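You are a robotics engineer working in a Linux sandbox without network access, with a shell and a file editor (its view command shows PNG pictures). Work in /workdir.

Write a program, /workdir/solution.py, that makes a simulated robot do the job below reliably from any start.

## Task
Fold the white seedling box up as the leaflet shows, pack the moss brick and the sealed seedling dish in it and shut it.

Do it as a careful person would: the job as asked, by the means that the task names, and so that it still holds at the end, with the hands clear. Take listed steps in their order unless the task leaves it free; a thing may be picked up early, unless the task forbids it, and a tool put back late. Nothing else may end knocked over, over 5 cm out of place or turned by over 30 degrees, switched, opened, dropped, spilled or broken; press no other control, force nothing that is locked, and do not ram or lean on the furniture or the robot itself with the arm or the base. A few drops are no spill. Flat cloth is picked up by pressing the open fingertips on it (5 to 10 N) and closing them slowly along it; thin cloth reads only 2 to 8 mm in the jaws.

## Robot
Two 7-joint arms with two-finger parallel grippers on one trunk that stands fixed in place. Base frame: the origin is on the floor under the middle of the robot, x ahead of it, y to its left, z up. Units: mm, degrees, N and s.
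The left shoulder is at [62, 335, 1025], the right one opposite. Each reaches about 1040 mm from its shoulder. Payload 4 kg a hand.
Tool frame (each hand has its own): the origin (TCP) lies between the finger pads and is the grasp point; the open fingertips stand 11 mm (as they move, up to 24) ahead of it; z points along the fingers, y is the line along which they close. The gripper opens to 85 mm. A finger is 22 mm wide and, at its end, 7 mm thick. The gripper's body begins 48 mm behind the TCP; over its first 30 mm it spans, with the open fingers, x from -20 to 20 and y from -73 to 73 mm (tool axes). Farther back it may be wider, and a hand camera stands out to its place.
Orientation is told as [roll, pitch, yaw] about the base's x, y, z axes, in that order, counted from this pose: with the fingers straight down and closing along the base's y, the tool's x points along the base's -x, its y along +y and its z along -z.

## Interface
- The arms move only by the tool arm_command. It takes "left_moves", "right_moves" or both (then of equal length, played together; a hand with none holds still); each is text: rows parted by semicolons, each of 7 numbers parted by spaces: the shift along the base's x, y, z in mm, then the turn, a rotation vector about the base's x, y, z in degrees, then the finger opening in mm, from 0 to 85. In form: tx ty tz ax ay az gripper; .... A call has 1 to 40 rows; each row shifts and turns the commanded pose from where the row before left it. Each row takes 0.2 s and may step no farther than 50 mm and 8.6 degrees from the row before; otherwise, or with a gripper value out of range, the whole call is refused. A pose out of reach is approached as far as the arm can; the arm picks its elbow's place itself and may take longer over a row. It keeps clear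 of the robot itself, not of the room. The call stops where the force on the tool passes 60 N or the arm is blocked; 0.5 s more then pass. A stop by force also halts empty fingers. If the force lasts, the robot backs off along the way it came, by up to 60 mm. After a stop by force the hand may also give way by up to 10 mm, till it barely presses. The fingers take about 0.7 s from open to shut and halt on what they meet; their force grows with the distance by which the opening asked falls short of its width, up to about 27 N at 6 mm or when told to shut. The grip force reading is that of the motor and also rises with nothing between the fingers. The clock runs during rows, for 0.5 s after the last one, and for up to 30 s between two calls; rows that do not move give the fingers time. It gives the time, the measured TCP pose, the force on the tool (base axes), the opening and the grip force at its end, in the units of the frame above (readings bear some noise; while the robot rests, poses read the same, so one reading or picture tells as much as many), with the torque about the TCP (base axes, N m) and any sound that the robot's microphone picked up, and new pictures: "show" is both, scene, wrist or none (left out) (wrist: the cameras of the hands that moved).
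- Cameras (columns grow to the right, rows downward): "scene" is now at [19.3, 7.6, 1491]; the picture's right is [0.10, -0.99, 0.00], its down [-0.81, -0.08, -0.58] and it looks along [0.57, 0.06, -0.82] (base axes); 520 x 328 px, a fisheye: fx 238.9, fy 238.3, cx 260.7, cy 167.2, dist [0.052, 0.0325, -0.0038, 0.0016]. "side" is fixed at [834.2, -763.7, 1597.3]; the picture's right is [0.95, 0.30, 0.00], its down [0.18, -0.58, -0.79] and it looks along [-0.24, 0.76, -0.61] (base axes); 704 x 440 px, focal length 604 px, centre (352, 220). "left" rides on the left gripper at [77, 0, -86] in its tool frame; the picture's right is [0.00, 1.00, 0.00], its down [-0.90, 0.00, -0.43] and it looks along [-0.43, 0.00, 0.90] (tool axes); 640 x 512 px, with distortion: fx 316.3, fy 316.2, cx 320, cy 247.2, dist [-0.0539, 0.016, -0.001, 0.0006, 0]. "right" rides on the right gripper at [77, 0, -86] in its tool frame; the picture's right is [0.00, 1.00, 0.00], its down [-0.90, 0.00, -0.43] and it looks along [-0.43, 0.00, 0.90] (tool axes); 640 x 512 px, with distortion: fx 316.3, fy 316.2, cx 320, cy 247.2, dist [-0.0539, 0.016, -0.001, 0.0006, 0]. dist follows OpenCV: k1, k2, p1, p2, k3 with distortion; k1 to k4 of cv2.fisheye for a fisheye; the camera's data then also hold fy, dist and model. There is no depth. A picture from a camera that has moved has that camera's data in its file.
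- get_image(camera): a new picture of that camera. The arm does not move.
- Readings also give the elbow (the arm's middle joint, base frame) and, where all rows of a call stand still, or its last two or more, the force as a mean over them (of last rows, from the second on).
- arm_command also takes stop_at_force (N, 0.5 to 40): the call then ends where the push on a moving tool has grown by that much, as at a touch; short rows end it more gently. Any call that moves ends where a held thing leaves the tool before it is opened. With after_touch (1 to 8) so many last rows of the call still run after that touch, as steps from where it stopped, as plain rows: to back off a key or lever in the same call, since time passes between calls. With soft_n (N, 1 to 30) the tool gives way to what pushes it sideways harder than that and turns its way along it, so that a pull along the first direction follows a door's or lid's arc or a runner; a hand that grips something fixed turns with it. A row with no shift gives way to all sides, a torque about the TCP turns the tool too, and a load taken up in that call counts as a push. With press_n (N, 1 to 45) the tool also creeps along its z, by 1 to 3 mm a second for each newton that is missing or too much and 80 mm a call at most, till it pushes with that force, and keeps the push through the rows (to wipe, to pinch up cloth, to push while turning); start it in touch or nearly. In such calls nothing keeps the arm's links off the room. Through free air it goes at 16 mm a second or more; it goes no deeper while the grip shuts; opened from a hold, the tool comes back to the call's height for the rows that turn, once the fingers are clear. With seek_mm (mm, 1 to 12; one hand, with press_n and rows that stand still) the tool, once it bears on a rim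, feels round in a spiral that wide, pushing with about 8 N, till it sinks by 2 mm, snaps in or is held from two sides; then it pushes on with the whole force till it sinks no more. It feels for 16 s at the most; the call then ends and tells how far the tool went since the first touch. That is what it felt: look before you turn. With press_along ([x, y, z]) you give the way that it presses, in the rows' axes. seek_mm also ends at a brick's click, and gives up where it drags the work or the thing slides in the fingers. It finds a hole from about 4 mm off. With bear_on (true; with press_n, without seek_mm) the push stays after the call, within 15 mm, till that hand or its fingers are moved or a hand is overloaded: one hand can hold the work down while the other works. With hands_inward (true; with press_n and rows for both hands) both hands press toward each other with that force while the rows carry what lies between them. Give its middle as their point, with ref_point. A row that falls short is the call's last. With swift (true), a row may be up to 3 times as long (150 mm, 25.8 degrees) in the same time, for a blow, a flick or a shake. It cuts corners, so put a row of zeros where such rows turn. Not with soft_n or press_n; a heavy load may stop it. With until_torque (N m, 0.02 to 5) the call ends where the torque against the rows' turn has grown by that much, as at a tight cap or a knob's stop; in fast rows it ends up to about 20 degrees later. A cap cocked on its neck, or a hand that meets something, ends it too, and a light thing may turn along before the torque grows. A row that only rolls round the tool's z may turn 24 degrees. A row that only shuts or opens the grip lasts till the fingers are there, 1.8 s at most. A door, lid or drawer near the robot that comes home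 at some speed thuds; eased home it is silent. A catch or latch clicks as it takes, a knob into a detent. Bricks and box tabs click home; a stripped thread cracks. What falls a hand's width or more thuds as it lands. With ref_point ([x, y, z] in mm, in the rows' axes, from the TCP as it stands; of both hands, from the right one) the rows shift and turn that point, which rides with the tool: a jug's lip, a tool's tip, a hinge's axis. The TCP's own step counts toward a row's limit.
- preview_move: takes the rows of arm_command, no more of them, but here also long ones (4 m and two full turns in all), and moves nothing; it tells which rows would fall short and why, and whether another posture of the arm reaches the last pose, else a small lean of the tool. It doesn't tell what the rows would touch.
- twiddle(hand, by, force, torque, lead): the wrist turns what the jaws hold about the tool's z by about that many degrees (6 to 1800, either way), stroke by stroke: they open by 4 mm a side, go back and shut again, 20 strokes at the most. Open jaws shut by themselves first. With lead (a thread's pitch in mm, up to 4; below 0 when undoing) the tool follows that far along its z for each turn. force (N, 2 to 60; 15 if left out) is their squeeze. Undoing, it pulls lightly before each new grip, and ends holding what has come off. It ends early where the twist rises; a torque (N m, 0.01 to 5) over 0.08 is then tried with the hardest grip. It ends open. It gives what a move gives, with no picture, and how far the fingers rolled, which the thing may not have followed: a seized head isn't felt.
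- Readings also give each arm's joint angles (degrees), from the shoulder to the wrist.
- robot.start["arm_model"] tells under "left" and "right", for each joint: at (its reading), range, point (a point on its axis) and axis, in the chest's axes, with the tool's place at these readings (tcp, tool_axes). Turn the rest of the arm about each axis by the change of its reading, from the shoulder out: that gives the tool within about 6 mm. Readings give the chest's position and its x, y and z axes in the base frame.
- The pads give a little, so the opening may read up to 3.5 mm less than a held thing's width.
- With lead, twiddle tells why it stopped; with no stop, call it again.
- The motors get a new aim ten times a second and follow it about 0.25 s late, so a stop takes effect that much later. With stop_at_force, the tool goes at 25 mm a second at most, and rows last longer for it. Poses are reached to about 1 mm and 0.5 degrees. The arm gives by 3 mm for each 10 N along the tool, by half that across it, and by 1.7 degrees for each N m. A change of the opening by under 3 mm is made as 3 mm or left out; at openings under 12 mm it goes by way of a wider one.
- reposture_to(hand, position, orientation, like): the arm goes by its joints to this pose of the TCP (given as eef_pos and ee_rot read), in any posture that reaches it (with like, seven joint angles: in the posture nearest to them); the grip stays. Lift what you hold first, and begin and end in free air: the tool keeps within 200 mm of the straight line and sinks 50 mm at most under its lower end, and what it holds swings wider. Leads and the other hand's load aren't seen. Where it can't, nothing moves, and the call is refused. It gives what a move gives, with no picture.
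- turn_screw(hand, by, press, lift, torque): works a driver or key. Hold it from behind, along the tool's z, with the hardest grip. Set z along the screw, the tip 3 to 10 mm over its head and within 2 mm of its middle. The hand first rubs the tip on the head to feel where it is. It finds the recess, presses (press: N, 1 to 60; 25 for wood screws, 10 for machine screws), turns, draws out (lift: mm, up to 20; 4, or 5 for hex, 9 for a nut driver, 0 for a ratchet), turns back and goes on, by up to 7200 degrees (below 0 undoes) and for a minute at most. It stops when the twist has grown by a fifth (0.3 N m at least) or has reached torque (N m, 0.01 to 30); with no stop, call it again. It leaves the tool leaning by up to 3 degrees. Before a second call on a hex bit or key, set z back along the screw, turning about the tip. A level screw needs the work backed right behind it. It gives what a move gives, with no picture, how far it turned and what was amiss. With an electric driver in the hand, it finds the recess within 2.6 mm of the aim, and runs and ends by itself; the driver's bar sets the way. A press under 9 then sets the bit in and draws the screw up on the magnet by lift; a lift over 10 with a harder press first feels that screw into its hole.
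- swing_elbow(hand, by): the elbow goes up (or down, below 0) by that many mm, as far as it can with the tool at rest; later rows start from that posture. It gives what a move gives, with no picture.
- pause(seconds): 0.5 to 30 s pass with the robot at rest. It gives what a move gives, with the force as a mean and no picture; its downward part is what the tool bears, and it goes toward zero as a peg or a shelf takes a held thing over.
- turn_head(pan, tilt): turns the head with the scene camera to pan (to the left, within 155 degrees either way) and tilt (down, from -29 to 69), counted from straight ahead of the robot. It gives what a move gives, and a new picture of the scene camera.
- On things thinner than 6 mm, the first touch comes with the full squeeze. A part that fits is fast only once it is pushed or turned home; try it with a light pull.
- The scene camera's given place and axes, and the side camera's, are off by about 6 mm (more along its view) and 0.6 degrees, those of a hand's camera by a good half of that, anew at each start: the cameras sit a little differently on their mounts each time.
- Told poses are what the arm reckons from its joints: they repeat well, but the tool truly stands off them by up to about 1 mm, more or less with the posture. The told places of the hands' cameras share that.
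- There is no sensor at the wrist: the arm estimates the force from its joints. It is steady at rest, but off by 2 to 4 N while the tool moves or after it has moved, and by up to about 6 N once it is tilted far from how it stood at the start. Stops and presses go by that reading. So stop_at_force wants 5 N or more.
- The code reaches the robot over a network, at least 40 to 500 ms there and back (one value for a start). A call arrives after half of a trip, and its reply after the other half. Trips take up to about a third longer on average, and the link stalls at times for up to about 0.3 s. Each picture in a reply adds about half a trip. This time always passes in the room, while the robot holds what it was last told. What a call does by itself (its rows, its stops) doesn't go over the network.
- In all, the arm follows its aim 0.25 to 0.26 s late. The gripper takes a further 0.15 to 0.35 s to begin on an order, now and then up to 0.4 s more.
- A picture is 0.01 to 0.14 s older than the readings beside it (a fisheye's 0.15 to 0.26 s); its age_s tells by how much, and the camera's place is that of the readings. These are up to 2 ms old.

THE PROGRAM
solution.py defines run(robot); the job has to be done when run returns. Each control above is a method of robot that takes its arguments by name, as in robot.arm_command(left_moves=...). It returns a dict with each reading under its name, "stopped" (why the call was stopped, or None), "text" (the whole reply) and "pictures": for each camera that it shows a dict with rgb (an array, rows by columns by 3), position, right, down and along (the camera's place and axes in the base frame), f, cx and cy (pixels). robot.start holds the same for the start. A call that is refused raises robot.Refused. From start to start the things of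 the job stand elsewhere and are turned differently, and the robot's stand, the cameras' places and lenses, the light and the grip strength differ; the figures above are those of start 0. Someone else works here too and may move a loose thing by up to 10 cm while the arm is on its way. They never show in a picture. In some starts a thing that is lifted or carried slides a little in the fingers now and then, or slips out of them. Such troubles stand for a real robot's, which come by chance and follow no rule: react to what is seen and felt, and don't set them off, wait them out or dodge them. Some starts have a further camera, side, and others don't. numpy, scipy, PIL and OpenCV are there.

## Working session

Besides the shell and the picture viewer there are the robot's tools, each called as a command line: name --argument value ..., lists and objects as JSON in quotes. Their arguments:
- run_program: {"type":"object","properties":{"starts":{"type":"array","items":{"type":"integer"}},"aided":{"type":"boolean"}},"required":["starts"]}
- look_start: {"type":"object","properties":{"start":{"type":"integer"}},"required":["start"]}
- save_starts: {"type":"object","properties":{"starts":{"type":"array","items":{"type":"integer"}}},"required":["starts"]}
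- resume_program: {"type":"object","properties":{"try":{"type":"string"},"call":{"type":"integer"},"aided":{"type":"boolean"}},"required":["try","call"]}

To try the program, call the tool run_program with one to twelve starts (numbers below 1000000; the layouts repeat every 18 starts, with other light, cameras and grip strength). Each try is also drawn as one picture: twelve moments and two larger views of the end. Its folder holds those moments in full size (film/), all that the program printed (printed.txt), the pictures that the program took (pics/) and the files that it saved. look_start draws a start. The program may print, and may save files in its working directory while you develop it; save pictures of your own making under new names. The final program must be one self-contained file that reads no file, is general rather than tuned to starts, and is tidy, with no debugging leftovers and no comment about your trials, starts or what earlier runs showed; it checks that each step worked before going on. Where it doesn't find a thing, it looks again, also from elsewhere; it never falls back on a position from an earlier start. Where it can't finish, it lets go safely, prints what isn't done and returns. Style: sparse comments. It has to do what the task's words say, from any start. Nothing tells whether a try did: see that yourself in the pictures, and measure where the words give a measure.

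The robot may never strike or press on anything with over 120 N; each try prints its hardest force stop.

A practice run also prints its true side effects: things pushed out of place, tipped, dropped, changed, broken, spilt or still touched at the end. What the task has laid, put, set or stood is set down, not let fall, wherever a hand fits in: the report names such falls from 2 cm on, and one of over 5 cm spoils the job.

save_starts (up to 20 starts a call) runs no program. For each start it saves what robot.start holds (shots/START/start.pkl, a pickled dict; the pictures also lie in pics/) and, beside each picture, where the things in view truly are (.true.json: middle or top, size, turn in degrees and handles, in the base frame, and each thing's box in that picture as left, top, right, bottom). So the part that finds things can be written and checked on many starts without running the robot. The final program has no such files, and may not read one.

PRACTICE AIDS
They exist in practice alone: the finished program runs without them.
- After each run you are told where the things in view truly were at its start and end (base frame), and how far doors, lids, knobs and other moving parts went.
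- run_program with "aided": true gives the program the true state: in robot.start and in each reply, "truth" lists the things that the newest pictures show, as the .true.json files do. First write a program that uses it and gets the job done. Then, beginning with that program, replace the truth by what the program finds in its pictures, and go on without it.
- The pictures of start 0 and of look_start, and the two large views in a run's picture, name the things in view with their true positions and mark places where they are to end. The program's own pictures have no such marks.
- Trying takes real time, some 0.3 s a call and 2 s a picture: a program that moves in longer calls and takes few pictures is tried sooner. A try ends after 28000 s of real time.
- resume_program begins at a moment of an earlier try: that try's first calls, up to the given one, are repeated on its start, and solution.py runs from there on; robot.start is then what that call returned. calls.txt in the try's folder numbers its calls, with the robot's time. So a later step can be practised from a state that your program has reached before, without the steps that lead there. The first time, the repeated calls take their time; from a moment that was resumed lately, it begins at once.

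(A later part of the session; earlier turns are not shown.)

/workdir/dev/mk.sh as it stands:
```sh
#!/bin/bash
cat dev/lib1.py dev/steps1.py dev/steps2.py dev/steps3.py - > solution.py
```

```bash
cd /workdir; ls; wc -l src/*.py; cat mk.sh; cat src/f_steps.py
```

```text
dev
mk.sh
pics
runs
shots
solution.py
src
start0
tmp
   58 src/a_base.py
  276 src/b_arms.py
  141 src/c_box.py
  258 src/d_vision.py
  155 src/d_wbench.py
  105 src/d_xeyes.py
  131 src/e_plan.py
  368 src/f_steps.py
  127 src/f_zpack.py
   92 src/g_job.py
  115 src/x_dev.py
 1826 total
#!/bin/bash
cd /workdir; cat src/[a-g]_*.py src/x_dev.py - > solution.py

# ---------------------------------------------------------------- folding

TIP_CORNERS = np.array([[x, s * y, z] for x in (-11, 11) for s in (-1, 1) for y, z in ((7, 0), (13, -6))], float)


def first_corner(R, normal):
    """The corner of the shut fingertips that first meets a face with this normal."""
    return TIP_CORNERS[np.argmin(TIP_CORNERS @ R.T @ normal)]


def front_point(front, top, inner, along, off=1.5):
    """(v, z) of a point on the outside of the inner front wall."""
    v, z = -HALF_V, CARD / 2
    for angle, length in ((front, WALL), (front + top, RIDGE), (front + top + inner, along)):
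        c, s = cs(angle)
        v, z = v - length * c, z + length * s
    return v - off * s, z - off * c


def lid_point(*parts):
    """(v, z) of a point on the outside of the lid or its flap, from (angle, length) of each panel."""
    v, z, total = HALF_V, CARD / 2, 0
    for angle, length in parts:
        total += angle
        c, s = cs(total)
        v, z = v + length * c, z + length * s
    return np.array([v + CARD / 2 * s, z - CARD / 2 * c])


class Folder:
    """The folds, each written for hand `a` on the +u side of a mirrored frame."""

    def __init__(self, arms, eyes):
        self.arms, self.eyes = arms, eyes

    @property
    def box(self):
        return self.eyes.box

    def frame(self, a):
        return Frame(self.box.place, a)

    def look(self, a, *hands):
        self.eyes.look(hands or SIDE, {})
        return self.frame(a)

    def hold(self, h, pose, force):
        """Come down on the card, feeling for anything in the way, and keep it pressed to the table."""
        self.arms.move(h, pose._replace(p=np.r_[pose.p[:2], self.arms.aim[h].p[2]]))
        if self.arms.move(h, pose, stop_at_force=12) and self.arms.measured(h).p[2] > pose.p[2] + 6:
            raise Trouble('something is under the holding hand')
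        self.arms.bear(h, force)

    def pinned(self, a, *hands):
        """The frame of a box that is held; it must still be where the holding hand expected it."""
        before = self.box
        w = self.look(a, *hands)
        if shifted_by(before, self.box) > 14:
            raise Trouble('the box has been moved')
        return w

    def let_go(self, h, rise=85):
        g = min(85, self.arms.aim[h].g + 8)
        self.arms.free(h, self.arms.shifted(h, 15 * Z, g), self.arms.shifted(h, rise * Z, g))

    def crease(self, h, at, width, start, end):
        """Raise a flat panel by its edge, then bend it to `end`. at(r, z, lean): r runs out from the fold."""
        arms = self.arms
        if start < 22:
            arms.move(h, at(width + 8, 70), at(width + 5, 8), at(width + 3.5, -2))
            arc = [at(3.5 + width * cs(t)[0], width * cs(t)[1]) for t in range(8, 49, 8)]
            inward = unit(at(0, 0).p - at(10, 0).p)
            arms.move(h, *[at(width + 3.5, -2)] * 6, *arc, press_n=15, press_along=inward.tolist())
            arms.free(h, at(width + 12, 26))
        else:
            arms.move(h, at(width + 12, 70))

        def against(t):
            c, s = cs(t)
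            if t <= 90:
                return at((width - 3 * c) * c + 1.5 * s, width * s - 11, max(0, t - 50) / 4)
            r = width - 11
            return at(r * c + 1.5 * s, 1.5 + r * s - 1.5 * c, np.clip(min((t - 50) / 4, (170 - t) / 2), 0, 20))

        arms.move(h, at(width + 8, 2), *map(against, range(20, end, 10)), against(end), against(end))
        back = [against(t) for t in (150, 120, 100, 85) if t < end]
        arms.free(h, *back, at(15 if end > 160 else 40, 35, 15), at(40, 90, 10))

    def fold_side(self, a):
        w = self.frame(a)
        holder = tool(180, -22)
        self.arms.travel({w.a: w(150, 0, 100, tool(0)), w.b: w(-35, 0, 90, holder, 50, OUTER)}, 85)
        w = self.look(a)
        self.hold(w.b, w(-35, 0, 7, holder, 50, OUTER), 36)
        w = self.pinned(a, a)
        self.crease(a, lambda r, z, lean=0: w(HALF_U + r, 0, z, tool(0, lean), 0, INNER),
                    WALL, self.box.angle[a + ' side'], 141)
        self.let_go(w.b)
        self.eyes.look([a], {a + ' side': 68})

    def fold_ears(self, a):
        arms, w = self.arms, self.frame(a)
        holder, R = tool(180, -25), tool(0, 10)
        arms.travel({w.a: w(125, 0, 100, R), w.b: w(-40, 0, 90, holder, 20, OUTER)}, 85)
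        w = self.look(a)
        self.hold(w.b, w(-40, 0, 7, holder, 20, OUTER), 36)
        w = self.pinned(a, a)
        for end, name in ((-1, a + ' front ear'), (1, a + ' back ear')):
            if self.box.angle[name] > 84:
                continue
            sweep = [(125, 97, 18), (90, 97, 14), (65, 90, 10), (50, 65, 9), (50, 42, 9), (58, 26, 9),
                     (67, 18, 9), (73, 16, 9), (73, 16, 9), (48, 14, 12), (44, 14, 30), (44, 14, 80)]
            arms.free(a, w(125, end * 97, 80, R), *[w(u, end * v, z, R) for u, v, z in sweep])
        arms.move(a, w(110, 0, 100, R))
        self.let_go(w.b)
        self.eyes.look([a], {a + ' side': 57, a + ' front ear': 87, a + ' back ear': 87})

    def raise_front(self, a):
        """Pry the inner wall off the table, then lift the front wall by it."""
        arms, w = self.arms, self.frame(a)
        holder = tool(90, 0, 30)

        def at(v, z, lean=0):
            return w(0, v, z, tool(90, 0, -lean), 0, OUTER)

        arms.travel({w.a: at(-165, 100), w.b: w(0, 5, 100, holder, 44, OUTER)}, 90)
        w = self.look(a)
        self.hold(w.b, w(0, 5, 7, holder, 44, OUTER), 42)
        w = self.pinned(a)
        if self.box.angle['inner'] < 18:
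            arms.move(a, at(-162, 8), at(-158, -1.5), at(-152, -1.5), at(-143, -1.5))
            was = 0
            for angles, dip in (((0, 0, 0, 4, 10, 18, 26), 5), ((32, 38, 44, 50, 52), 32)):
                arc = [w.way(0, -39 * (cs(t)[0] - cs(was)[0]), 39 * (cs(t)[1] - cs(was)[1])) for t in angles]
                arms.move(a, *[arms.shifted(a, by) for by in arc], press_n=18,
                          press_along=w.way(0, cs(dip)[0], -cs(dip)[1]).tolist())
                was = angles[-1]
            arms.free(a, at(-156, 36), at(-180, 36))
            self.eyes.look([a], {'inner': 22})

        rest = self.box.angle['inner']
        bent = 1.4 * rest + 6

        def lift(front, top, inner, back=0):
            if front + top + inner < 70:
                v, z = front_point(front, top, inner, INNER_WALL, 0) + 9 * np.array([cs(20)[1], -cs(20)[0]])
            else:
                v, z = front_point(front, top, inner, 31)
            return at(v - back, max(z, 8.5), 20)

        for q in [(0, 1, rest, 12), (0, 1, rest), (10, 5, bent - 3), *[(t, 7, bent) for t in (22, 34, 46, 58, 70, 80)],
                  (55, 4, rest + 6), (35, 2, rest, 10)]:
            arms.move(a, lift(*q))
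            self.note('lift', a)
        arms.free(a, at(-150, 110, 10))
        self.let_go(w.b, 90)
        self.eyes.look(SIDE, {'front': 32, 'inner': 20})

    def hold_ears(self, a):
        """Stand both sides up and keep them so by pressing on the back ears."""
        arms, w = self.arms, self.frame(a)

        def on_ear(side, up):
            c, s = cs(side)
            return w(46 - (HALF_U + 33 * c - 41 * s), 64, CARD / 2 + 33 * s + 41 * c + up, tool(90, 0, 12), 85)

        def on_side(u, z):
            return w(u, 10, z, tool(0, 15), 0, INNER)

        arms.travel({w.a: on_side(125, 100), w.b: on_ear(63, 55)}, 95)
        w = self.look(a)
        start = self.box.angle[w.b + ' side']
        arms.play({w.b: [on_ear(start, up) for up in (40, 10, -3)], w.a: [on_side(120, 80), on_side(120, 25), on_side(106, 25)]})
        arms.play({w.b: [on_ear(side, -3) for side in np.linspace(start, 90, 5)[1:]],
                   w.a: [on_side(u, 25) for u in (98, 93, 88, 85)]})
        arms.bear(w.b, 32)
        arms.free(a, on_side(110, 30), on_side(120, 100))

    def roll_front(self, a):
        """Roll the front wall over the ears, squeeze it flat and press its tabs into the slots."""
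        arms = self.arms
        self.hold_ears(a)
        w = self.frame(a)
        arms.travel({a: w(50, -120, 110, tool(0, 12))}, 90)
        self.eyes.look([a], {'left side': 91, 'right side': 91})
        w = self.frame(a); w.origin += w.way(*OFFSET)

        def finger(v, z, back):
            return w(27, v, z, tool(0, 8, back))

        def wipe(top, inner, along, back, deep):
            c, s = cs(90 + top + inner)
            normal, R = np.array([0, -s, -c]), tool(0, 8, back)
            return finger(*front_point(90, top, inner, along, CARD / 2 - deep - R @ first_corner(R, normal) @ normal), back)

        def astride(inside, outside, z, back=0):
            gap = inside - outside
            return w(38, inside - gap / 2, z + gap / 2 * cs(back)[1], tool(0, 20, back), gap, OUTER)

        # The finger slides outward along the card: sliding inward bends the wrong crease.
        arms.move(a, finger(-165, 90, -10), finger(-160, 30, -18), finger(-138, 34, -18), finger(-118, 42, -15),
                  finger(-98, 50, -9), finger(-82, 56, -3))
        for q in [(5, 22, 13, 0, 1), (13, 37, 17, 2, 3), (25, 42, 21, 6, 3.5), (37, 43, 25, 10, 3), (48, 42, 29, 13, 3)]:
            arms.move(a, wipe(*q))
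        arms.move(a, astride(-37, -37, 45, 12))
        arms.move(w.b, arms.shifted(w.b, 15 * Z))
        arms.bear(w.b, 18)
        for q in STRADDLE:
            arms.move(a, astride(*q), astride(*q))
            if q[2] < 30: self.note('straddle', a)
        arms.grip(a, 0)
        self.note('squeezed', a)
        if arms.width(a) > 12:  # the tabs have caught on the floor
            for q in [(-56, -77, 27), (-60, -77, 30), (-62, -75, 32), (-58, -70, 30)]:
                arms.move(a, astride(*q), astride(*q))
                self.note('again', a)
            arms.grip(a, 0)
            self.note('squeezed', a)
        if not 6 < arms.width(a) < 12:
            raise Trouble('the front wall is not between the fingers')
        self.let_go(w.b, 55)
        R = tool(90, -20)
        arms.free(w.b, w(-55, 40, 95, tool(90, -15, 8)), w(-55, -60, 75, R), w(-55, -60, 54, R))
        arms.move(a, arms.shifted(a, -3 * Z))
        for force in (25, 45):
            arms.bear(w.b, force)
            self.note('press', w.b)
        arms.grip(a, 26)
        self.note('open', w.b)
        arms.free(w.b, arms.shifted(w.b, 50 * Z))
        arms.free(a, arms.shifted(a, w.way(20, 0, 75)))
        self.eyes.look(SIDE, {'front': 89, 'top': 90, 'inner': 89})

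    def raise_back(self, a):
        """Hold the back wall down and tip the tray up against it."""
        arms, w = self.arms, self.frame(a)
        holder, R = tool(90, 0, 36), tool(90, 0, -20)

        def on_front(angle, far=131, high=30):
            c, s = cs(angle)
            return w(0, HALF_V - far * c + high * s, CARD / 2 + far * s + high * c, R, 0, OUTER)

        arms.travel({w.a: on_front(0, 150, 100), w.b: w(0, 103, 90, holder, 40, OUTER)}, 90)
        w = self.look(a)
        self.hold(w.b, w(0, 103, 7, holder, 40, OUTER), 30)
        w = self.pinned(a)
        arms.free(a, on_front(0, 150, 70), on_front(0, 145), *[on_front(t) for t in range(0, 91, 5)], on_front(90),
                  *[on_front(t, 134) for t in (80, 70, 60, 50, 42)], on_front(40, 175))
        self.box.tipped = True
        self.let_go(w.b, 110)
        self.eyes.look(SIDE, {'back': 37})

    def fold_wing(self, a):
        w = self.frame(a)
        holder = tool(180, -25)
        self.arms.travel({w.a: w(140, 180, 100, tool(0)), w.b: w(-35, 180, 90, holder, 30, OUTER)}, 85)
        w = self.look(a)
        self.hold(w.b, w(-35, 180, 7, holder, 30, OUTER), 36)
        w = self.pinned(a, a)
        self.crease(a, lambda r, z, lean=0: w(LID_U + r, 180, z, tool(0, lean), 0, INNER),
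                    WING, self.box.angle[a + ' wing'], 185)
        self.let_go(w.b)
        self.eyes.look([a], {a + ' wing': 91})

    def fold_flap(self, a):
        """Only a light crease: the flap's spring is what keeps the lid shut."""
        w = self.frame(a)
        holder = tool(0, 30)
        self.arms.travel({w.b: w(-30, 270, 100, tool(90)), w.a: w(32, 155, 90, holder, 20, OUTER)}, 85)
        w = self.look(a)
        self.hold(w.a, w(32, 155, 7, holder, 20, OUTER), 36)
        w = self.pinned(a, w.b)
        self.crease(w.b, lambda r, z, lean=0: w(-18, FLAP_FOLD + r, z, tool(90, 0, lean), 0, INNER),
                    FLAP, self.box.angle['flap'], 100)
        self.arms.travel({w.b: w(-110, 220, 110, tool(135))})
        self.let_go(w.a)
        self.eyes.look(SIDE, {'flap': 47})

    def set_tray_down(self, h):
        arms, w = self.arms, self.frame(h)
        R = tool(90)
        arms.travel({h: w(0, 60, 160, R)}, 150)
        arms.move(h, w(0, 28, 60, R))
        arms.move(h, w(0, 28, 5, R), step=6)
        self.box.tipped = False
        arms.free(h, w(0, 0, 140, R))
        self.look(h, h)

    def shut_lid(self, a):
        arms, w = self.arms, self.frame(a)
        b, upright = w.b, tool(90, 0, 6)

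        def on_side(out, g):
            return w(HALF_U, -35 - out * cs(25)[1], 26 + out * cs(25)[0], tool(270, 0, -25), g)

        def behind(back, lid, along=110, shift=(0, 0)):
            return w(-45, *lid_point((back, WALL), (lid, along)) + shift, upright, 0, INNER)

        def on_corner(lid):
            return behind(90, lid, 124.2, (-9, -0.5))

        def on_flap(lid, flap, up=0):
            v, z = lid_point((90, WALL), (lid, LID), (flap, 20))
            return w(35, v, z + up, tool(270, 10, -10), 0, INNER)

        def backstop(v, z):
            return w(0, v, z, tool(90, 0, 12), 80, INNER)

        arms.travel({a: on_side(90, 30), b: w(-60, 215, 190, upright)}, 170)
        w = self.look(a)
        arms.move(a, on_side(0, 30))
        arms.grip(a, 0)
        arms.move(a, arms.shifted(a, -4 * Z))
        start = self.box.angle['back']
        arms.move(b, behind(start, 0, 124, (20, 70)), behind(start, 0, 124, (20, -14)),
                  *[behind(t, 0, 124, (0, -14)) for t in np.linspace(start, 87, 8)],
                  *[behind(90, t) for t in range(0, 39, 6)], behind(90, 37, 117), behind(90, 38, 125), on_corner(38), on_corner(38))
        self.note('seated', b)
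        arms.grip(a, 20)
        arms.free(a, on_side(40, 20), w(150, -100, 110, tool(270, 0, -25)))
        arms.move(b, on_corner(44), on_corner(50))
        self.note('50', b)
        arms.move(a, w(120, -90, 150, tool(270, 5, -14)), on_flap(50, 47, 25), on_flap(51, 58))
        self.note('taken', a)
        arms.move(b, arms.shifted(b, w.way(0, 5, 20)), w(-45, 60, 140, tool(90, 0, 12), 80),
                  backstop(90, 80), backstop(78, 32), backstop(67.5, 32))
        self.note('backstop', b)
        for q in [(56, 72), (62, 84), (68, 96), (72, 104), (76, 104), (78, 103)]:
            arms.move(a, on_flap(*q))
            self.note('tuck', a)
        arms.move(a, arms.shifted(a, w.way(0, -8, 1)))
        arms.move(a, arms.shifted(a, w.way(0, -4, 30)), w(20, -45, 80, tool(270)))
        self.note('off', a)
        if arms.move(a, w(20, -45, 42, tool(270)), stop_at_force=25) and arms.tip(a)[2] > TABLE + 50:
            raise Trouble('the flap is not inside the front wall')
        self.note('down', a)
        arms.play({a: [w(20, -45, 60, tool(270)), w(20, -65, 130, tool(270))], b: [backstop(90, 40), backstop(100, 130)]})
        self.eyes.look(SIDE, {'back': 88, 'lid': 92, 'flap': 87})

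    def slide(self, goal):
        """Press on the card with a fingertip of each hand and carry it over the table."""
        arms, start, grasp = self.arms, self.box.place, Grasp(self.box)
        count = int(max(np.hypot(*(goal - start)[:2]) / 9, abs(goal[2] - start[2]) / 4)) + 2
        lines = grasp.stroke(start, goal, np.linspace(0, 1, count))[1]
        corner = first_corner(grasp.R, Z) * [1, grasp.flat, 1]

        def at(h, line, z):
            return Frame(line, h)(grasp.apart, 0, z, grasp.R, 0, corner)

        arms.travel({h: at(h, lines[0], 90) for h in SIDE}, 85 if grasp.flat else self.box.height() + 15)
        self.pinned('right')
        level = {}
        for h in SIDE:
            arms.move(h, at(h, lines[0], 20))
            touched = arms.move(h, at(h, lines[0], -8), stop_at_force=6)
            level[h] = arms.measured(h).p[2] - at(h, lines[0], 0).p[2]
            self.note('touch %.1f' % level[h], h)
            if not touched or level[h] > 9:
                raise Trouble('the card is not lying on the table')
        arms.play({h: [at(h, line, level[h] - 2.5) for line in (lines[0], *lines, lines[-1])] for h in SIDE})
        arms.play({h: [at(h, lines[-1], 20), at(h, lines[-1], 100)] for h in SIDE})
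        for h in SIDE:
            arms.settle(h)
        self.box.place = np.r_[goal[:2], wrap(goal[2])]
        self.look('right')

STRADDLE = [(-38, -55, 44.5, 12), (-40, -68, 44, 12), (-41, -80, 44, 10), (-38, -77, 35, 3), (-38, -75, 28), (-42, -73, 21), (-49, -72, 19), (-55, -70, 17)]
```

```bash
cd /workdir; cat src/a_base.py src/b_arms.py src/c_box.py
```

```text
"""Fold the seedling box, pack the moss brick and the dish, and shut the lid.

Box frame: origin on the table under the middle of the box's floor, u to its right,
v toward the lid, z up. Units are mm, degrees and N.
"""
import copy
import re
from collections import Counter, namedtuple

import cv2
import numpy as np
from scipy import ndimage
from scipy.spatial.transform import Rotation

X, Y, Z = np.eye(3)
SIDE = {'right': 1, 'left': -1}
TABLE = 740.0

Pose = namedtuple('Pose', 'p R g')


class Trouble(Exception):
    """A step did not go as it should."""


def unit(v):
    v = np.asarray(v, float)
    return v / np.linalg.norm(v, axis=-1, keepdims=True)


def cs(angle):
    return np.cos(np.radians(angle)), np.sin(np.radians(angle))


def wrap(angle, period=360):
    return (angle + period / 2) % period - period / 2


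def excess(value, limit, scale):
    return (np.maximum(value - limit, 0) / scale) ** 2


def heading(v):
    return np.degrees(np.arctan2(v[..., 1], v[..., 0]))


def turned(vector):
    return Rotation.from_rotvec(np.array(vector, float), degrees=True).as_matrix()


def turn_between(R0, R1):
    return Rotation.from_matrix(R1 @ R0.T).as_rotvec(degrees=True)


def spin(angle):
    c, s = cs(angle)
    return np.array([[c, -s, 0], [s, c, 0], [0, 0, 1]])


# ---------------------------------------------------------------- arms

DOWN = np.diag([1.0, -1.0, -1.0])
RPY_ZERO = np.diag([-1.0, 1.0, -1.0])
OUTER, INNER, MIDDLE = (11, 0, 0), (-11, 0, 0), (0, 0, 0)  # fingertip edges: camera side, far side
CAMERA = np.array([77, 0, -86])
SWIVEL = 30


def tool(azimuth, lean_u=0, lean_v=0):
    """Fingers down, camera toward `azimuth`, wrist leaning toward +u and +v."""
    return turned(-lean_v * X) @ turned(lean_u * Y) @ spin(azimuth) @ DOWN


def tool_angles(R):
    lean_u = np.degrees(np.arcsin(-R[0, 2]))
    lean_v = np.degrees(np.arctan2(-R[1, 2], -R[2, 2]))
    return np.array([heading(DOWN @ tool(0, lean_u, lean_v).T @ R[:, 0]), lean_u, lean_v])


def finger_reach(opening):
    """How far the fingertips stand ahead of the TCP."""
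    return np.sqrt(57.5 ** 2 - (opening / 2 - 5.5) ** 2) - 33


def hand_spheres(pose):
    """The gripper, its camera and the wrist as rows of x, y, z, radius."""
    p, R, g = pose
    tip, half = finger_reach(min(g, 85)), g / 2
    chains = [[(0, s * (half + 3), tip - 4, 12), (0, s * (half + 8), tip - 38, 15), (0, s * (half / 3 + 42), -62, 23)] for s in (-1, 1)]
    chains += [[(0, 0, -80, 36), (0, 0, -190, 48), (0, 0, -310, 55)]]
    spheres = np.vstack([np.linspace(a, b, 4) for chain in chains for a, b in zip(chain, chain[1:])] + [(84, 0, -98, 27)])
    return np.c_[p + spheres[:, :3] @ R.T, spheres[:, 3]]


class Frame:
    """A frame on the table, mirrored so that hand `a` works on its +u side and `b` on the other."""

    def __init__(self, place, a='right'):
        self.a, self.b = a, 'left' if a == 'right' else 'right'
        self.origin = np.array([place[0], place[1], TABLE])
        self.axes = spin(place[2]) @ np.diag([SIDE[a], 1, 1])

    def __call__(self, u, v, z, R, g=0, edge=MIDDLE):
        """The pose that puts this edge of the fingertips at (u, v, z)."""
        offset = R @ (np.array(edge, float) + finger_reach(g) * Z)
        return Pose(self.origin + self.axes @ (np.array([u, v, z], float) - offset),
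                    self.axes @ R @ np.diag([1, SIDE[self.a], 1]), g)

    def way(self, u, v, z):
        return self.axes @ np.array([u, v, z], float)

    def local(self, point):
        return self.axes.T @ (point - self.origin)


class Linkage:
    """Kinematics of one arm."""

    def __init__(self, model, chest, side):
        self.side = side
        self.zero, self.range = np.array(model['at']), np.array(model['range'])
        self.points, self.axes = np.array(model['point']) + chest, np.array(model['axis'])
        self.tcp, self.R = np.array(model['tcp']) + chest, np.array(model['tool_axes']).T
        self.shoulder = self.points[1]
        self.upper, self.fore, self.hand = np.linalg.norm(
            np.diff([*self.points[1::2], self.tcp], axis=0), axis=1)

    def forward(self, q):
        R, t, points, axes = np.eye(3), np.zeros(3), [], []
        for point, axis, angle in zip(self.points, self.axes, q - self.zero):
            points.append(R @ point + t)
            axes.append(R @ axis)
            Q = turned(unit(axis) * angle)
            t, R = t + R @ (point - Q @ point), R @ Q
        return R @ self.tcp + t, R @ self.R, np.array(points), np.array(axes)

    def circle(self, wrist):
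        along = unit(wrist - self.shoulder)
        up = unit(Z - along[..., 2:] * along)
        return along, up, self.side * np.cross(along, up)

    def swivel(self, q):
        """The elbow's angle outward from straight above the line from shoulder to wrist."""
        points = self.forward(q)[2]
        _, up, out = self.circle(points[5])
        arm = points[3] - self.shoulder
        return np.degrees(np.arctan2(arm @ out, arm @ up))

    def posture(self, p, R):
        """Wrist, elbow, stretch and last joint's angle for TCP poses, with the elbow a little out."""
        wrist = p - self.hand * R[..., 2]
        stretch = np.linalg.norm(wrist - self.shoulder, axis=-1)
        along, up, out = self.circle(wrist)
        d = np.minimum(stretch, self.upper + self.fore - 1)[..., None]
        ahead = (self.upper ** 2 - self.fore ** 2 + d ** 2) / (2 * d)
        c, s = cs(SWIVEL)
        elbow = self.shoulder + ahead * along + np.sqrt(np.maximum(self.upper ** 2 - ahead ** 2, 0)) * (c * up + s * out)
        fore = wrist - elbow
        roll = np.degrees(np.arctan2((fore * R[..., 1]).sum(-1), (fore * R[..., 0]).sum(-1)))
        return wrist, elbow, stretch, self.side * roll

    def strain(self, p, R):
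        """How awkward TCP poses are: 0 is easy, from about 1 on the arm is near a limit."""
        wrist, _, stretch, roll = self.posture(p, R)
        return (excess(stretch, 675, 45) + excess(np.abs(roll), 135, 30) + excess(-stretch, -340, 60)
                + excess(-wrist[..., 0], -255, 45) + excess(self.side * wrist[..., 1], 150, 120))

    def solve(self, p, R, q):
        q = np.array(q, float)
        for _ in range(60):
            tcp, axes_now, points, axes = self.forward(q)
            swivel = self.swivel(q)
            miss = np.r_[(p - tcp) / 300, np.radians(turn_between(axes_now, R)), np.radians(SWIVEL - swivel)]
            if np.abs(miss).max() < 2e-3:
                return q if np.all((q > self.range[:, 0]) & (q < self.range[:, 1])) else None
            slope = [10 * (self.swivel(q + 0.1 * d) - swivel) for d in np.eye(7)[:4]] + [0, 0, 0]
            J = np.vstack([np.cross(axes, tcp - points).T / 300, axes.T, slope])
            step = np.degrees(J.T @ np.linalg.solve(J @ J.T + 1e-3 * np.eye(7), miss))
            q += step * min(1, 20 / np.abs(step).max())
        return None


class Arms:
    """Keeps the commanded poses and turns waypoints into rows."""

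    def __init__(self, robot):
        self.robot, self.reply = robot, robot.start
        chest = np.array(self.reply['chest position'])
        self.linkage = {h: Linkage(robot.start['arm_model'][h], chest, SIDE[h]) for h in SIDE}
        self.doubt = dict.fromkeys(SIDE, 0.2)
        self.aim = {h: self.measured(h)._replace(g=min(85.0, self.width(h))) for h in SIDE}

    def measured(self, h):
        R = Rotation.from_euler('xyz', self.reply[h + '_ee_rot'], degrees=True).as_matrix() @ RPY_ZERO
        return Pose(np.array(self.reply[h + '_eef_pos']), R, self.width(h))

    def width(self, h):
        return self.reply[h + '_grip_width']

    def force(self, h):
        return np.array(self.reply[h + '_ft_force'])

    def joints(self, h):
        return np.array(self.reply[h + '_joint angles'])

    def spheres(self):
        spheres = []
        for h in SIDE:
            shoulder, elbow, wrist = np.c_[self.linkage[h].forward(self.joints(h))[2][1::2], [60, 60, 55]]
            spheres += [hand_spheres(self.measured(h)), np.linspace(shoulder, elbow, 7), np.linspace(elbow, wrist, 6)]
        return np.vstack(spheres)

    def tip(self, h, edge=MIDDLE):
        p, R, g = self.measured(h)
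        return p + R @ (np.array(edge) + finger_reach(min(g, 85)) * Z)

    def shifted(self, h, by=(0, 0, 0), g=None):
        p, R, now = self.aim[h]
        return Pose(p + by, R, now if g is None else g)

    def anchor(self, h):
        """Take the measured pose as the commanded one, which the robot has changed by itself."""
        self.aim[h] = self.measured(h)._replace(g=self.aim[h].g)
        self.doubt[h] = 100.0

    def settle(self, h):
        """In free air the measured place tells the commanded one."""
        gain = self.doubt[h] / (self.doubt[h] + 0.2)
        self.aim[h] = self.shifted(h, gain * (self.measured(h).p - self.aim[h].p))
        self.doubt[h] *= 1 - gain

    def rows(self, paths, step):
        rows = []
        now = {h: self.aim[h] for h in paths}
        for k in range(max(map(len, paths.values()))):
            goal = {h: path[min(k, len(path) - 1)] for h, path in paths.items()}
            leg = {h: np.r_[goal[h].p - now[h].p, turn_between(now[h].R, goal[h].R)] for h in paths}
            size = max(max(np.linalg.norm(d[:3]) / step, np.linalg.norm(d[3:]) / 8) for d in leg.values())
            n = max(1, int(np.ceil(size - 1e-6)))
            rows += [(k, {h: np.r_[leg[h] / n, goal[h].g] for h in paths})] * n
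            now = goal
        return rows

    def play(self, paths, step=45, carrying=False, **options):
        """Run waypoints for one or both hands. True if a force that was asked for ended the move."""
        rows = self.rows(paths, step)
        for first in range(0, len(rows), 40):
            batch = rows[first:first + 40]
            moves = {h + '_moves': ';'.join(' '.join('%.3f' % x for x in row[h]) for _, row in batch) for h in paths}
            self.reply = self.robot.arm_command(**moves, **options)
            stopped = self.reply['stopped']
            last = re.search(r'row (\d+)', stopped or '')
            batch = batch[:int(last.group(1))] if last else batch
            for h in paths:
                p, R, _ = self.aim[h]
                for _, row in batch:
                    p, R = p + row[h][:3], turned(row[h][3:6]) @ R
                self.aim[h] = Pose(p, R, batch[-1][1][h][6])
                if 'press_n' in options:
                    self.aim[h], self.doubt[h] = self.aim[h]._replace(p=self.measured(h).p), 100.0
            short = re.search(r'short by ([\d.]+) mm', self.reply['text'])
            if not stopped and not short:
                continue
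            for h in paths:
                self.anchor(h)
            if stopped and 'as much as was asked' in stopped:
                return True
            if stopped and 'left the tool' in stopped and not carrying:
                rest = {h: path[min(batch[-1][0], len(path) - 1):] for h, path in paths.items()}
                return self.play(rest, step, **options)
            raise Trouble(stopped or 'a pose is out of reach')
        return False

    def move(self, h, *path, **options):
        return self.play({h: path}, **options)

    def free(self, h, *path, **options):
        """A move that ends in free air."""
        self.move(h, *path, **options)
        self.settle(h)

    def grip(self, h, opening, **options):
        self.move(h, *[self.shifted(h, g=opening)] * 3, **options)

    def bear(self, h, force):
        self.move(h, *[self.aim[h]] * 4, press_n=force, press_along=[0, 0, -1], bear_on=True)

    def route(self, h, goal, height):
        """Up to `height`, across and down, rolling the way that the last joint allows."""
        start = self.aim[h]
        first, change = tool_angles(start.R), tool_angles(goal.R) - tool_angles(start.R)
        roll = SIDE[h] * (self.linkage[h].posture(goal.p, goal.R)[3] - self.joints(h)[6])
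        change[0] = roll + wrap(change[0] - roll)
        p0, p1 = [np.r_[q.p[:2], max(q.p[2], TABLE + height + 24)] for q in (start, goal)]
        across = [Pose(p0 + (p1 - p0) * t, tool(*first + change * t), goal.g) for t in (0.25, 0.5, 0.75, 1)]
        return [start._replace(p=p0), *across, goal]

    def travel(self, goals, height=0, **options):
        self.play({h: self.route(h, goal, height) for h, goal in goals.items()}, **options)
        for h in goals:
            self.settle(h)

    def park(self, *hands):
        poses = {h: Frame((410, 0, -90), h)(390, 0, 300, tool(5, 14), 85) for h in hands}
        self.travel(poses, 200)
        for h in hands:
            self.mind_elbow(h)

    def viewpoint(self, h, target, azimuth, distance):
        """An easy pose from which the hand's camera sees the target clear of the fingers."""
        leans = np.array([(u, v) for u in range(-40, 41, 10) for v in range(-40, 41, 10)])
        R = np.array([tool(azimuth, *lean) for lean in leans])
        p = target - R @ (CAMERA + distance * unit([-0.3, 0, 1]))
        best = np.argmin(self.linkage[h].strain(p, R) + (leans ** 2).sum(1) / 2500)
        return Pose(p[best], R[best], 85)

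    def mind_elbow(self, h):
        """Bring an elbow that has wandered back to a little outward."""
        if 5 < self.linkage[h].swivel(self.joints(h)) < 75:
            return
        p, R, _ = self.aim[h]
        q = self.linkage[h].solve(p, R, self.joints(h))
        if q is None:
            return
        rpy = Rotation.from_matrix(R @ RPY_ZERO).as_euler('xyz', degrees=True)
        try:
            self.reply = self.robot.reposture_to(hand=h, position=p.tolist(), orientation=rpy.tolist(), like=q.tolist())
        except self.robot.Refused:
            return
        if self.reply['stopped']:
            self.anchor(h)
        else:
            self.doubt[h] = 0.2


# ---------------------------------------------------------------- the box

HALF_U, HALF_V, WALL, RIDGE, INNER_WALL = 86.5, 66.5, 41.0, 7.0, 38.0
LID_U, LID, WING, FLAP, TAB, CARD = 82.0, 122.8, 33.0, 32.7, 3.0, 2.8
LID_FOLD = HALF_V + WALL
FLAP_FOLD = LID_FOLD + LID

Panel = namedtuple('Panel', 'parent fold outward corners cut')


def blank_panels():
    """Each panel as it lies flat: its fold, its corners and which of its edges are cut."""
    def whole(parent, fold, outward, half, cut):
        corners = half + [(-u, v) for u, v in half[::-1]]
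        return Panel(parent, fold, outward, corners, cut + cut[-2::-1] + '0')

    panels = {
        'floor': whole(None, (0, 0), (0, 1), [(HALF_U, -HALF_V), (HALF_U, HALF_V)], '00'),
        'front': whole('floor', (0, -HALF_V), (0, -1), [(87.3, -HALF_V), (87.3, -107.5)], '10'),
        'top': whole('front', (0, -107.5), (0, -1), [(85, -107.5), (85, -114.5)], '00'),
        'inner': whole('top', (0, -114.5), (0, -1), [(83, -114.5), (80, -152.5)], '11'),
        'back': whole('floor', (0, HALF_V), (0, 1), [(HALF_U, HALF_V), (HALF_U, LID_FOLD)], '10'),
        'lid': whole('back', (0, LID_FOLD), (0, 1), [(LID_U, LID_FOLD), (LID_U, FLAP_FOLD)], '00'),
        'flap': whole('lid', (0, FLAP_FOLD), (0, 1), [(77, FLAP_FOLD), (66, FLAP_FOLD + FLAP)], '11'),
    }
    for h, s in SIDE.items():
        def half(parent, fold, outward, corners, cut):
            return Panel(parent, (s * fold[0], fold[1]), (s * outward[0], outward[1]),
                         [(s * u, v) for u, v in corners], cut)
        panels[h + ' side'] = half('floor', (HALF_U, 0), (1, 0), [
            (HALF_U, -63.2), (127.5, -63.2), (127.5, 63.2), (HALF_U, 63.2)], '0100')
        panels[h + ' front ear'] = half(h + ' side', (0, -63.2), (0, -1), [
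            (88.5, -63.2), (88.5, -115), (115.5, -115), (125.5, -95), (125.5, -63.2)], '11110')
        panels[h + ' back ear'] = half(h + ' side', (0, 63.2), (0, 1), [
            (88.5, 63.2), (88.5, 110.5), (117.5, 110.5), (125.5, 91), (125.5, 63.2)], '11110')
        panels[h + ' wing'] = half('lid', (LID_U, 0), (1, 0), [
            (LID_U, 112), (88, 114), (105, 130), (115, 150), (115, 211), (LID_U, 223)], '011110')
    return panels


PANELS = blank_panels()
NAMES = list(PANELS)
HINGES = NAMES[1:]
SLOTS = [[(s * u, v) for u, v in ((29.5, -62.5), (66, -62.5), (66, -58), (29.5, -58))] for s in (-1, 1)]

Item = namedtuple('Item', 'name length width slot')
BRICK, DISH = Item('moss brick', 75, 48, -33), Item('seedling dish', 54, 54, 42)
ITEM_HEIGHT = 17


def sides_of(corners):
    """Start, end and outward normal of each side of a convex polygon."""
    start = np.c_[corners, np.zeros(len(corners))]
    end = np.roll(start, -1, axis=0)
    normal = unit(np.cross(end - start, Z))
    return start, end, normal * np.sign(((start - start.mean(0)) * normal).sum(1, keepdims=True))


def edge_samples(spacing=5):
    """Points along all edges: panel, place, outward normal, and the panel across the fold (-1 cut, -2 slot)."""
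    rows = []

    def add(k, start, end, normal, across):
        length = np.linalg.norm(end - start)
        n = max(1, round((length - 4) / spacing))
        rows.extend((k, start + (end - start) * (2 + (length - 4) * (i + 0.5) / n) / length, normal, across) for i in range(n))

    for k, (name, panel) in enumerate(PANELS.items()):
        for start, end, normal, cut in zip(*sides_of(panel.corners), panel.cut):
            folds = [j for j, (other, p) in enumerate(PANELS.items()) if p.parent and name in (other, p.parent)
                     and max(abs((q[:2] - p.fold) @ p.outward) for q in (start, end)) < 0.1]
            if cut == '1':
                add(k, start, end, normal, -1)
            elif folds:
                add(k, start, end, normal, folds[0] if folds[0] != k else NAMES.index(panel.parent))
    for slot in SLOTS:
        for start, end, normal in zip(*sides_of(slot)):
            add(0, start, end, -normal, -2)
    panel, point, normal, across = (np.array(column) for column in zip(*rows))
    point[(point[:, 1] < -152) & (np.abs(np.abs(point[:, 0]) - 47) < 17), 1] -= TAB
    return panel, point, normal, across


def half_planes():
    planes = np.zeros((len(PANELS), 6, 3))
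    for k, panel in enumerate(PANELS.values()):
        start, _, normal = sides_of(panel.corners)
        planes[k, :len(start)] = np.c_[normal[:, :2], -(start * normal).sum(1)]
    return planes


def family(name):
    """The panel and all that hang on it."""
    return [name] + [kin for child, panel in PANELS.items() if panel.parent == name for kin in family(child)]


EDGE_PANEL, EDGE_POINT, EDGE_NORMAL, EDGE_ACROSS = edge_samples()
HALF_PLANES = half_planes()


class Box:
    """Where the box is and how far each panel is folded. Tipped, it lies on its back wall."""

    def __init__(self, place, angle=None, tipped=False):
        self.place = np.array(place, float)
        self.angle = dict(angle or dict.fromkeys(HINGES, 0.0))
        self.tipped = tipped

    def but(self, place=None, angle=()):
        return Box(self.place if place is None else place, {**self.angle, **dict(angle)}, self.tipped)

    def least(self, ending):
        return min(angle for name, angle in self.angle.items() if name.endswith(ending))

    def frames(self):
        """For each panel, the turn and shift that take its flat mid-plane to the base frame."""
        frames = {'floor': np.eye(4)}
        for name in HINGES:
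            parent, fold, outward = PANELS[name][:3]
            (c, s), out, hinge = cs(self.angle[name]), np.r_[outward, 0], np.eye(4)
            hinge[:3, :3] += (c - 1) * (np.outer(out, out) + np.outer(Z, Z)) + s * (np.outer(Z, out) - np.outer(out, Z))
            hinge[:3, 3] = (np.eye(3) - hinge[:3, :3])[:, :2] @ fold
            frames[name] = frames[parent] @ hinge
        base = np.eye(4)
        base[:3] = np.c_[spin(self.place[2]), [*self.place[:2], TABLE + CARD / 2]]
        if self.tipped:
            base = base @ np.linalg.inv(frames['back'])
        T = base @ np.array(list(frames.values()))
        return T[:, :3, :3], T[:, :3, 3]

    def edges(self):
        R, t = self.frames()
        return np.einsum('nij,nj->ni', R[EDGE_PANEL], EDGE_POINT) + t[EDGE_PANEL]

    def height(self):
        return self.edges()[:, 2].max() - TABLE

    def outside_tray(self, xy):
        """How far these points are outside the walls."""
        return (np.abs((xy - self.place[:2]) @ spin(self.place[2])[:2, :2]) - [HALF_U, HALF_V]).max(-1)
```

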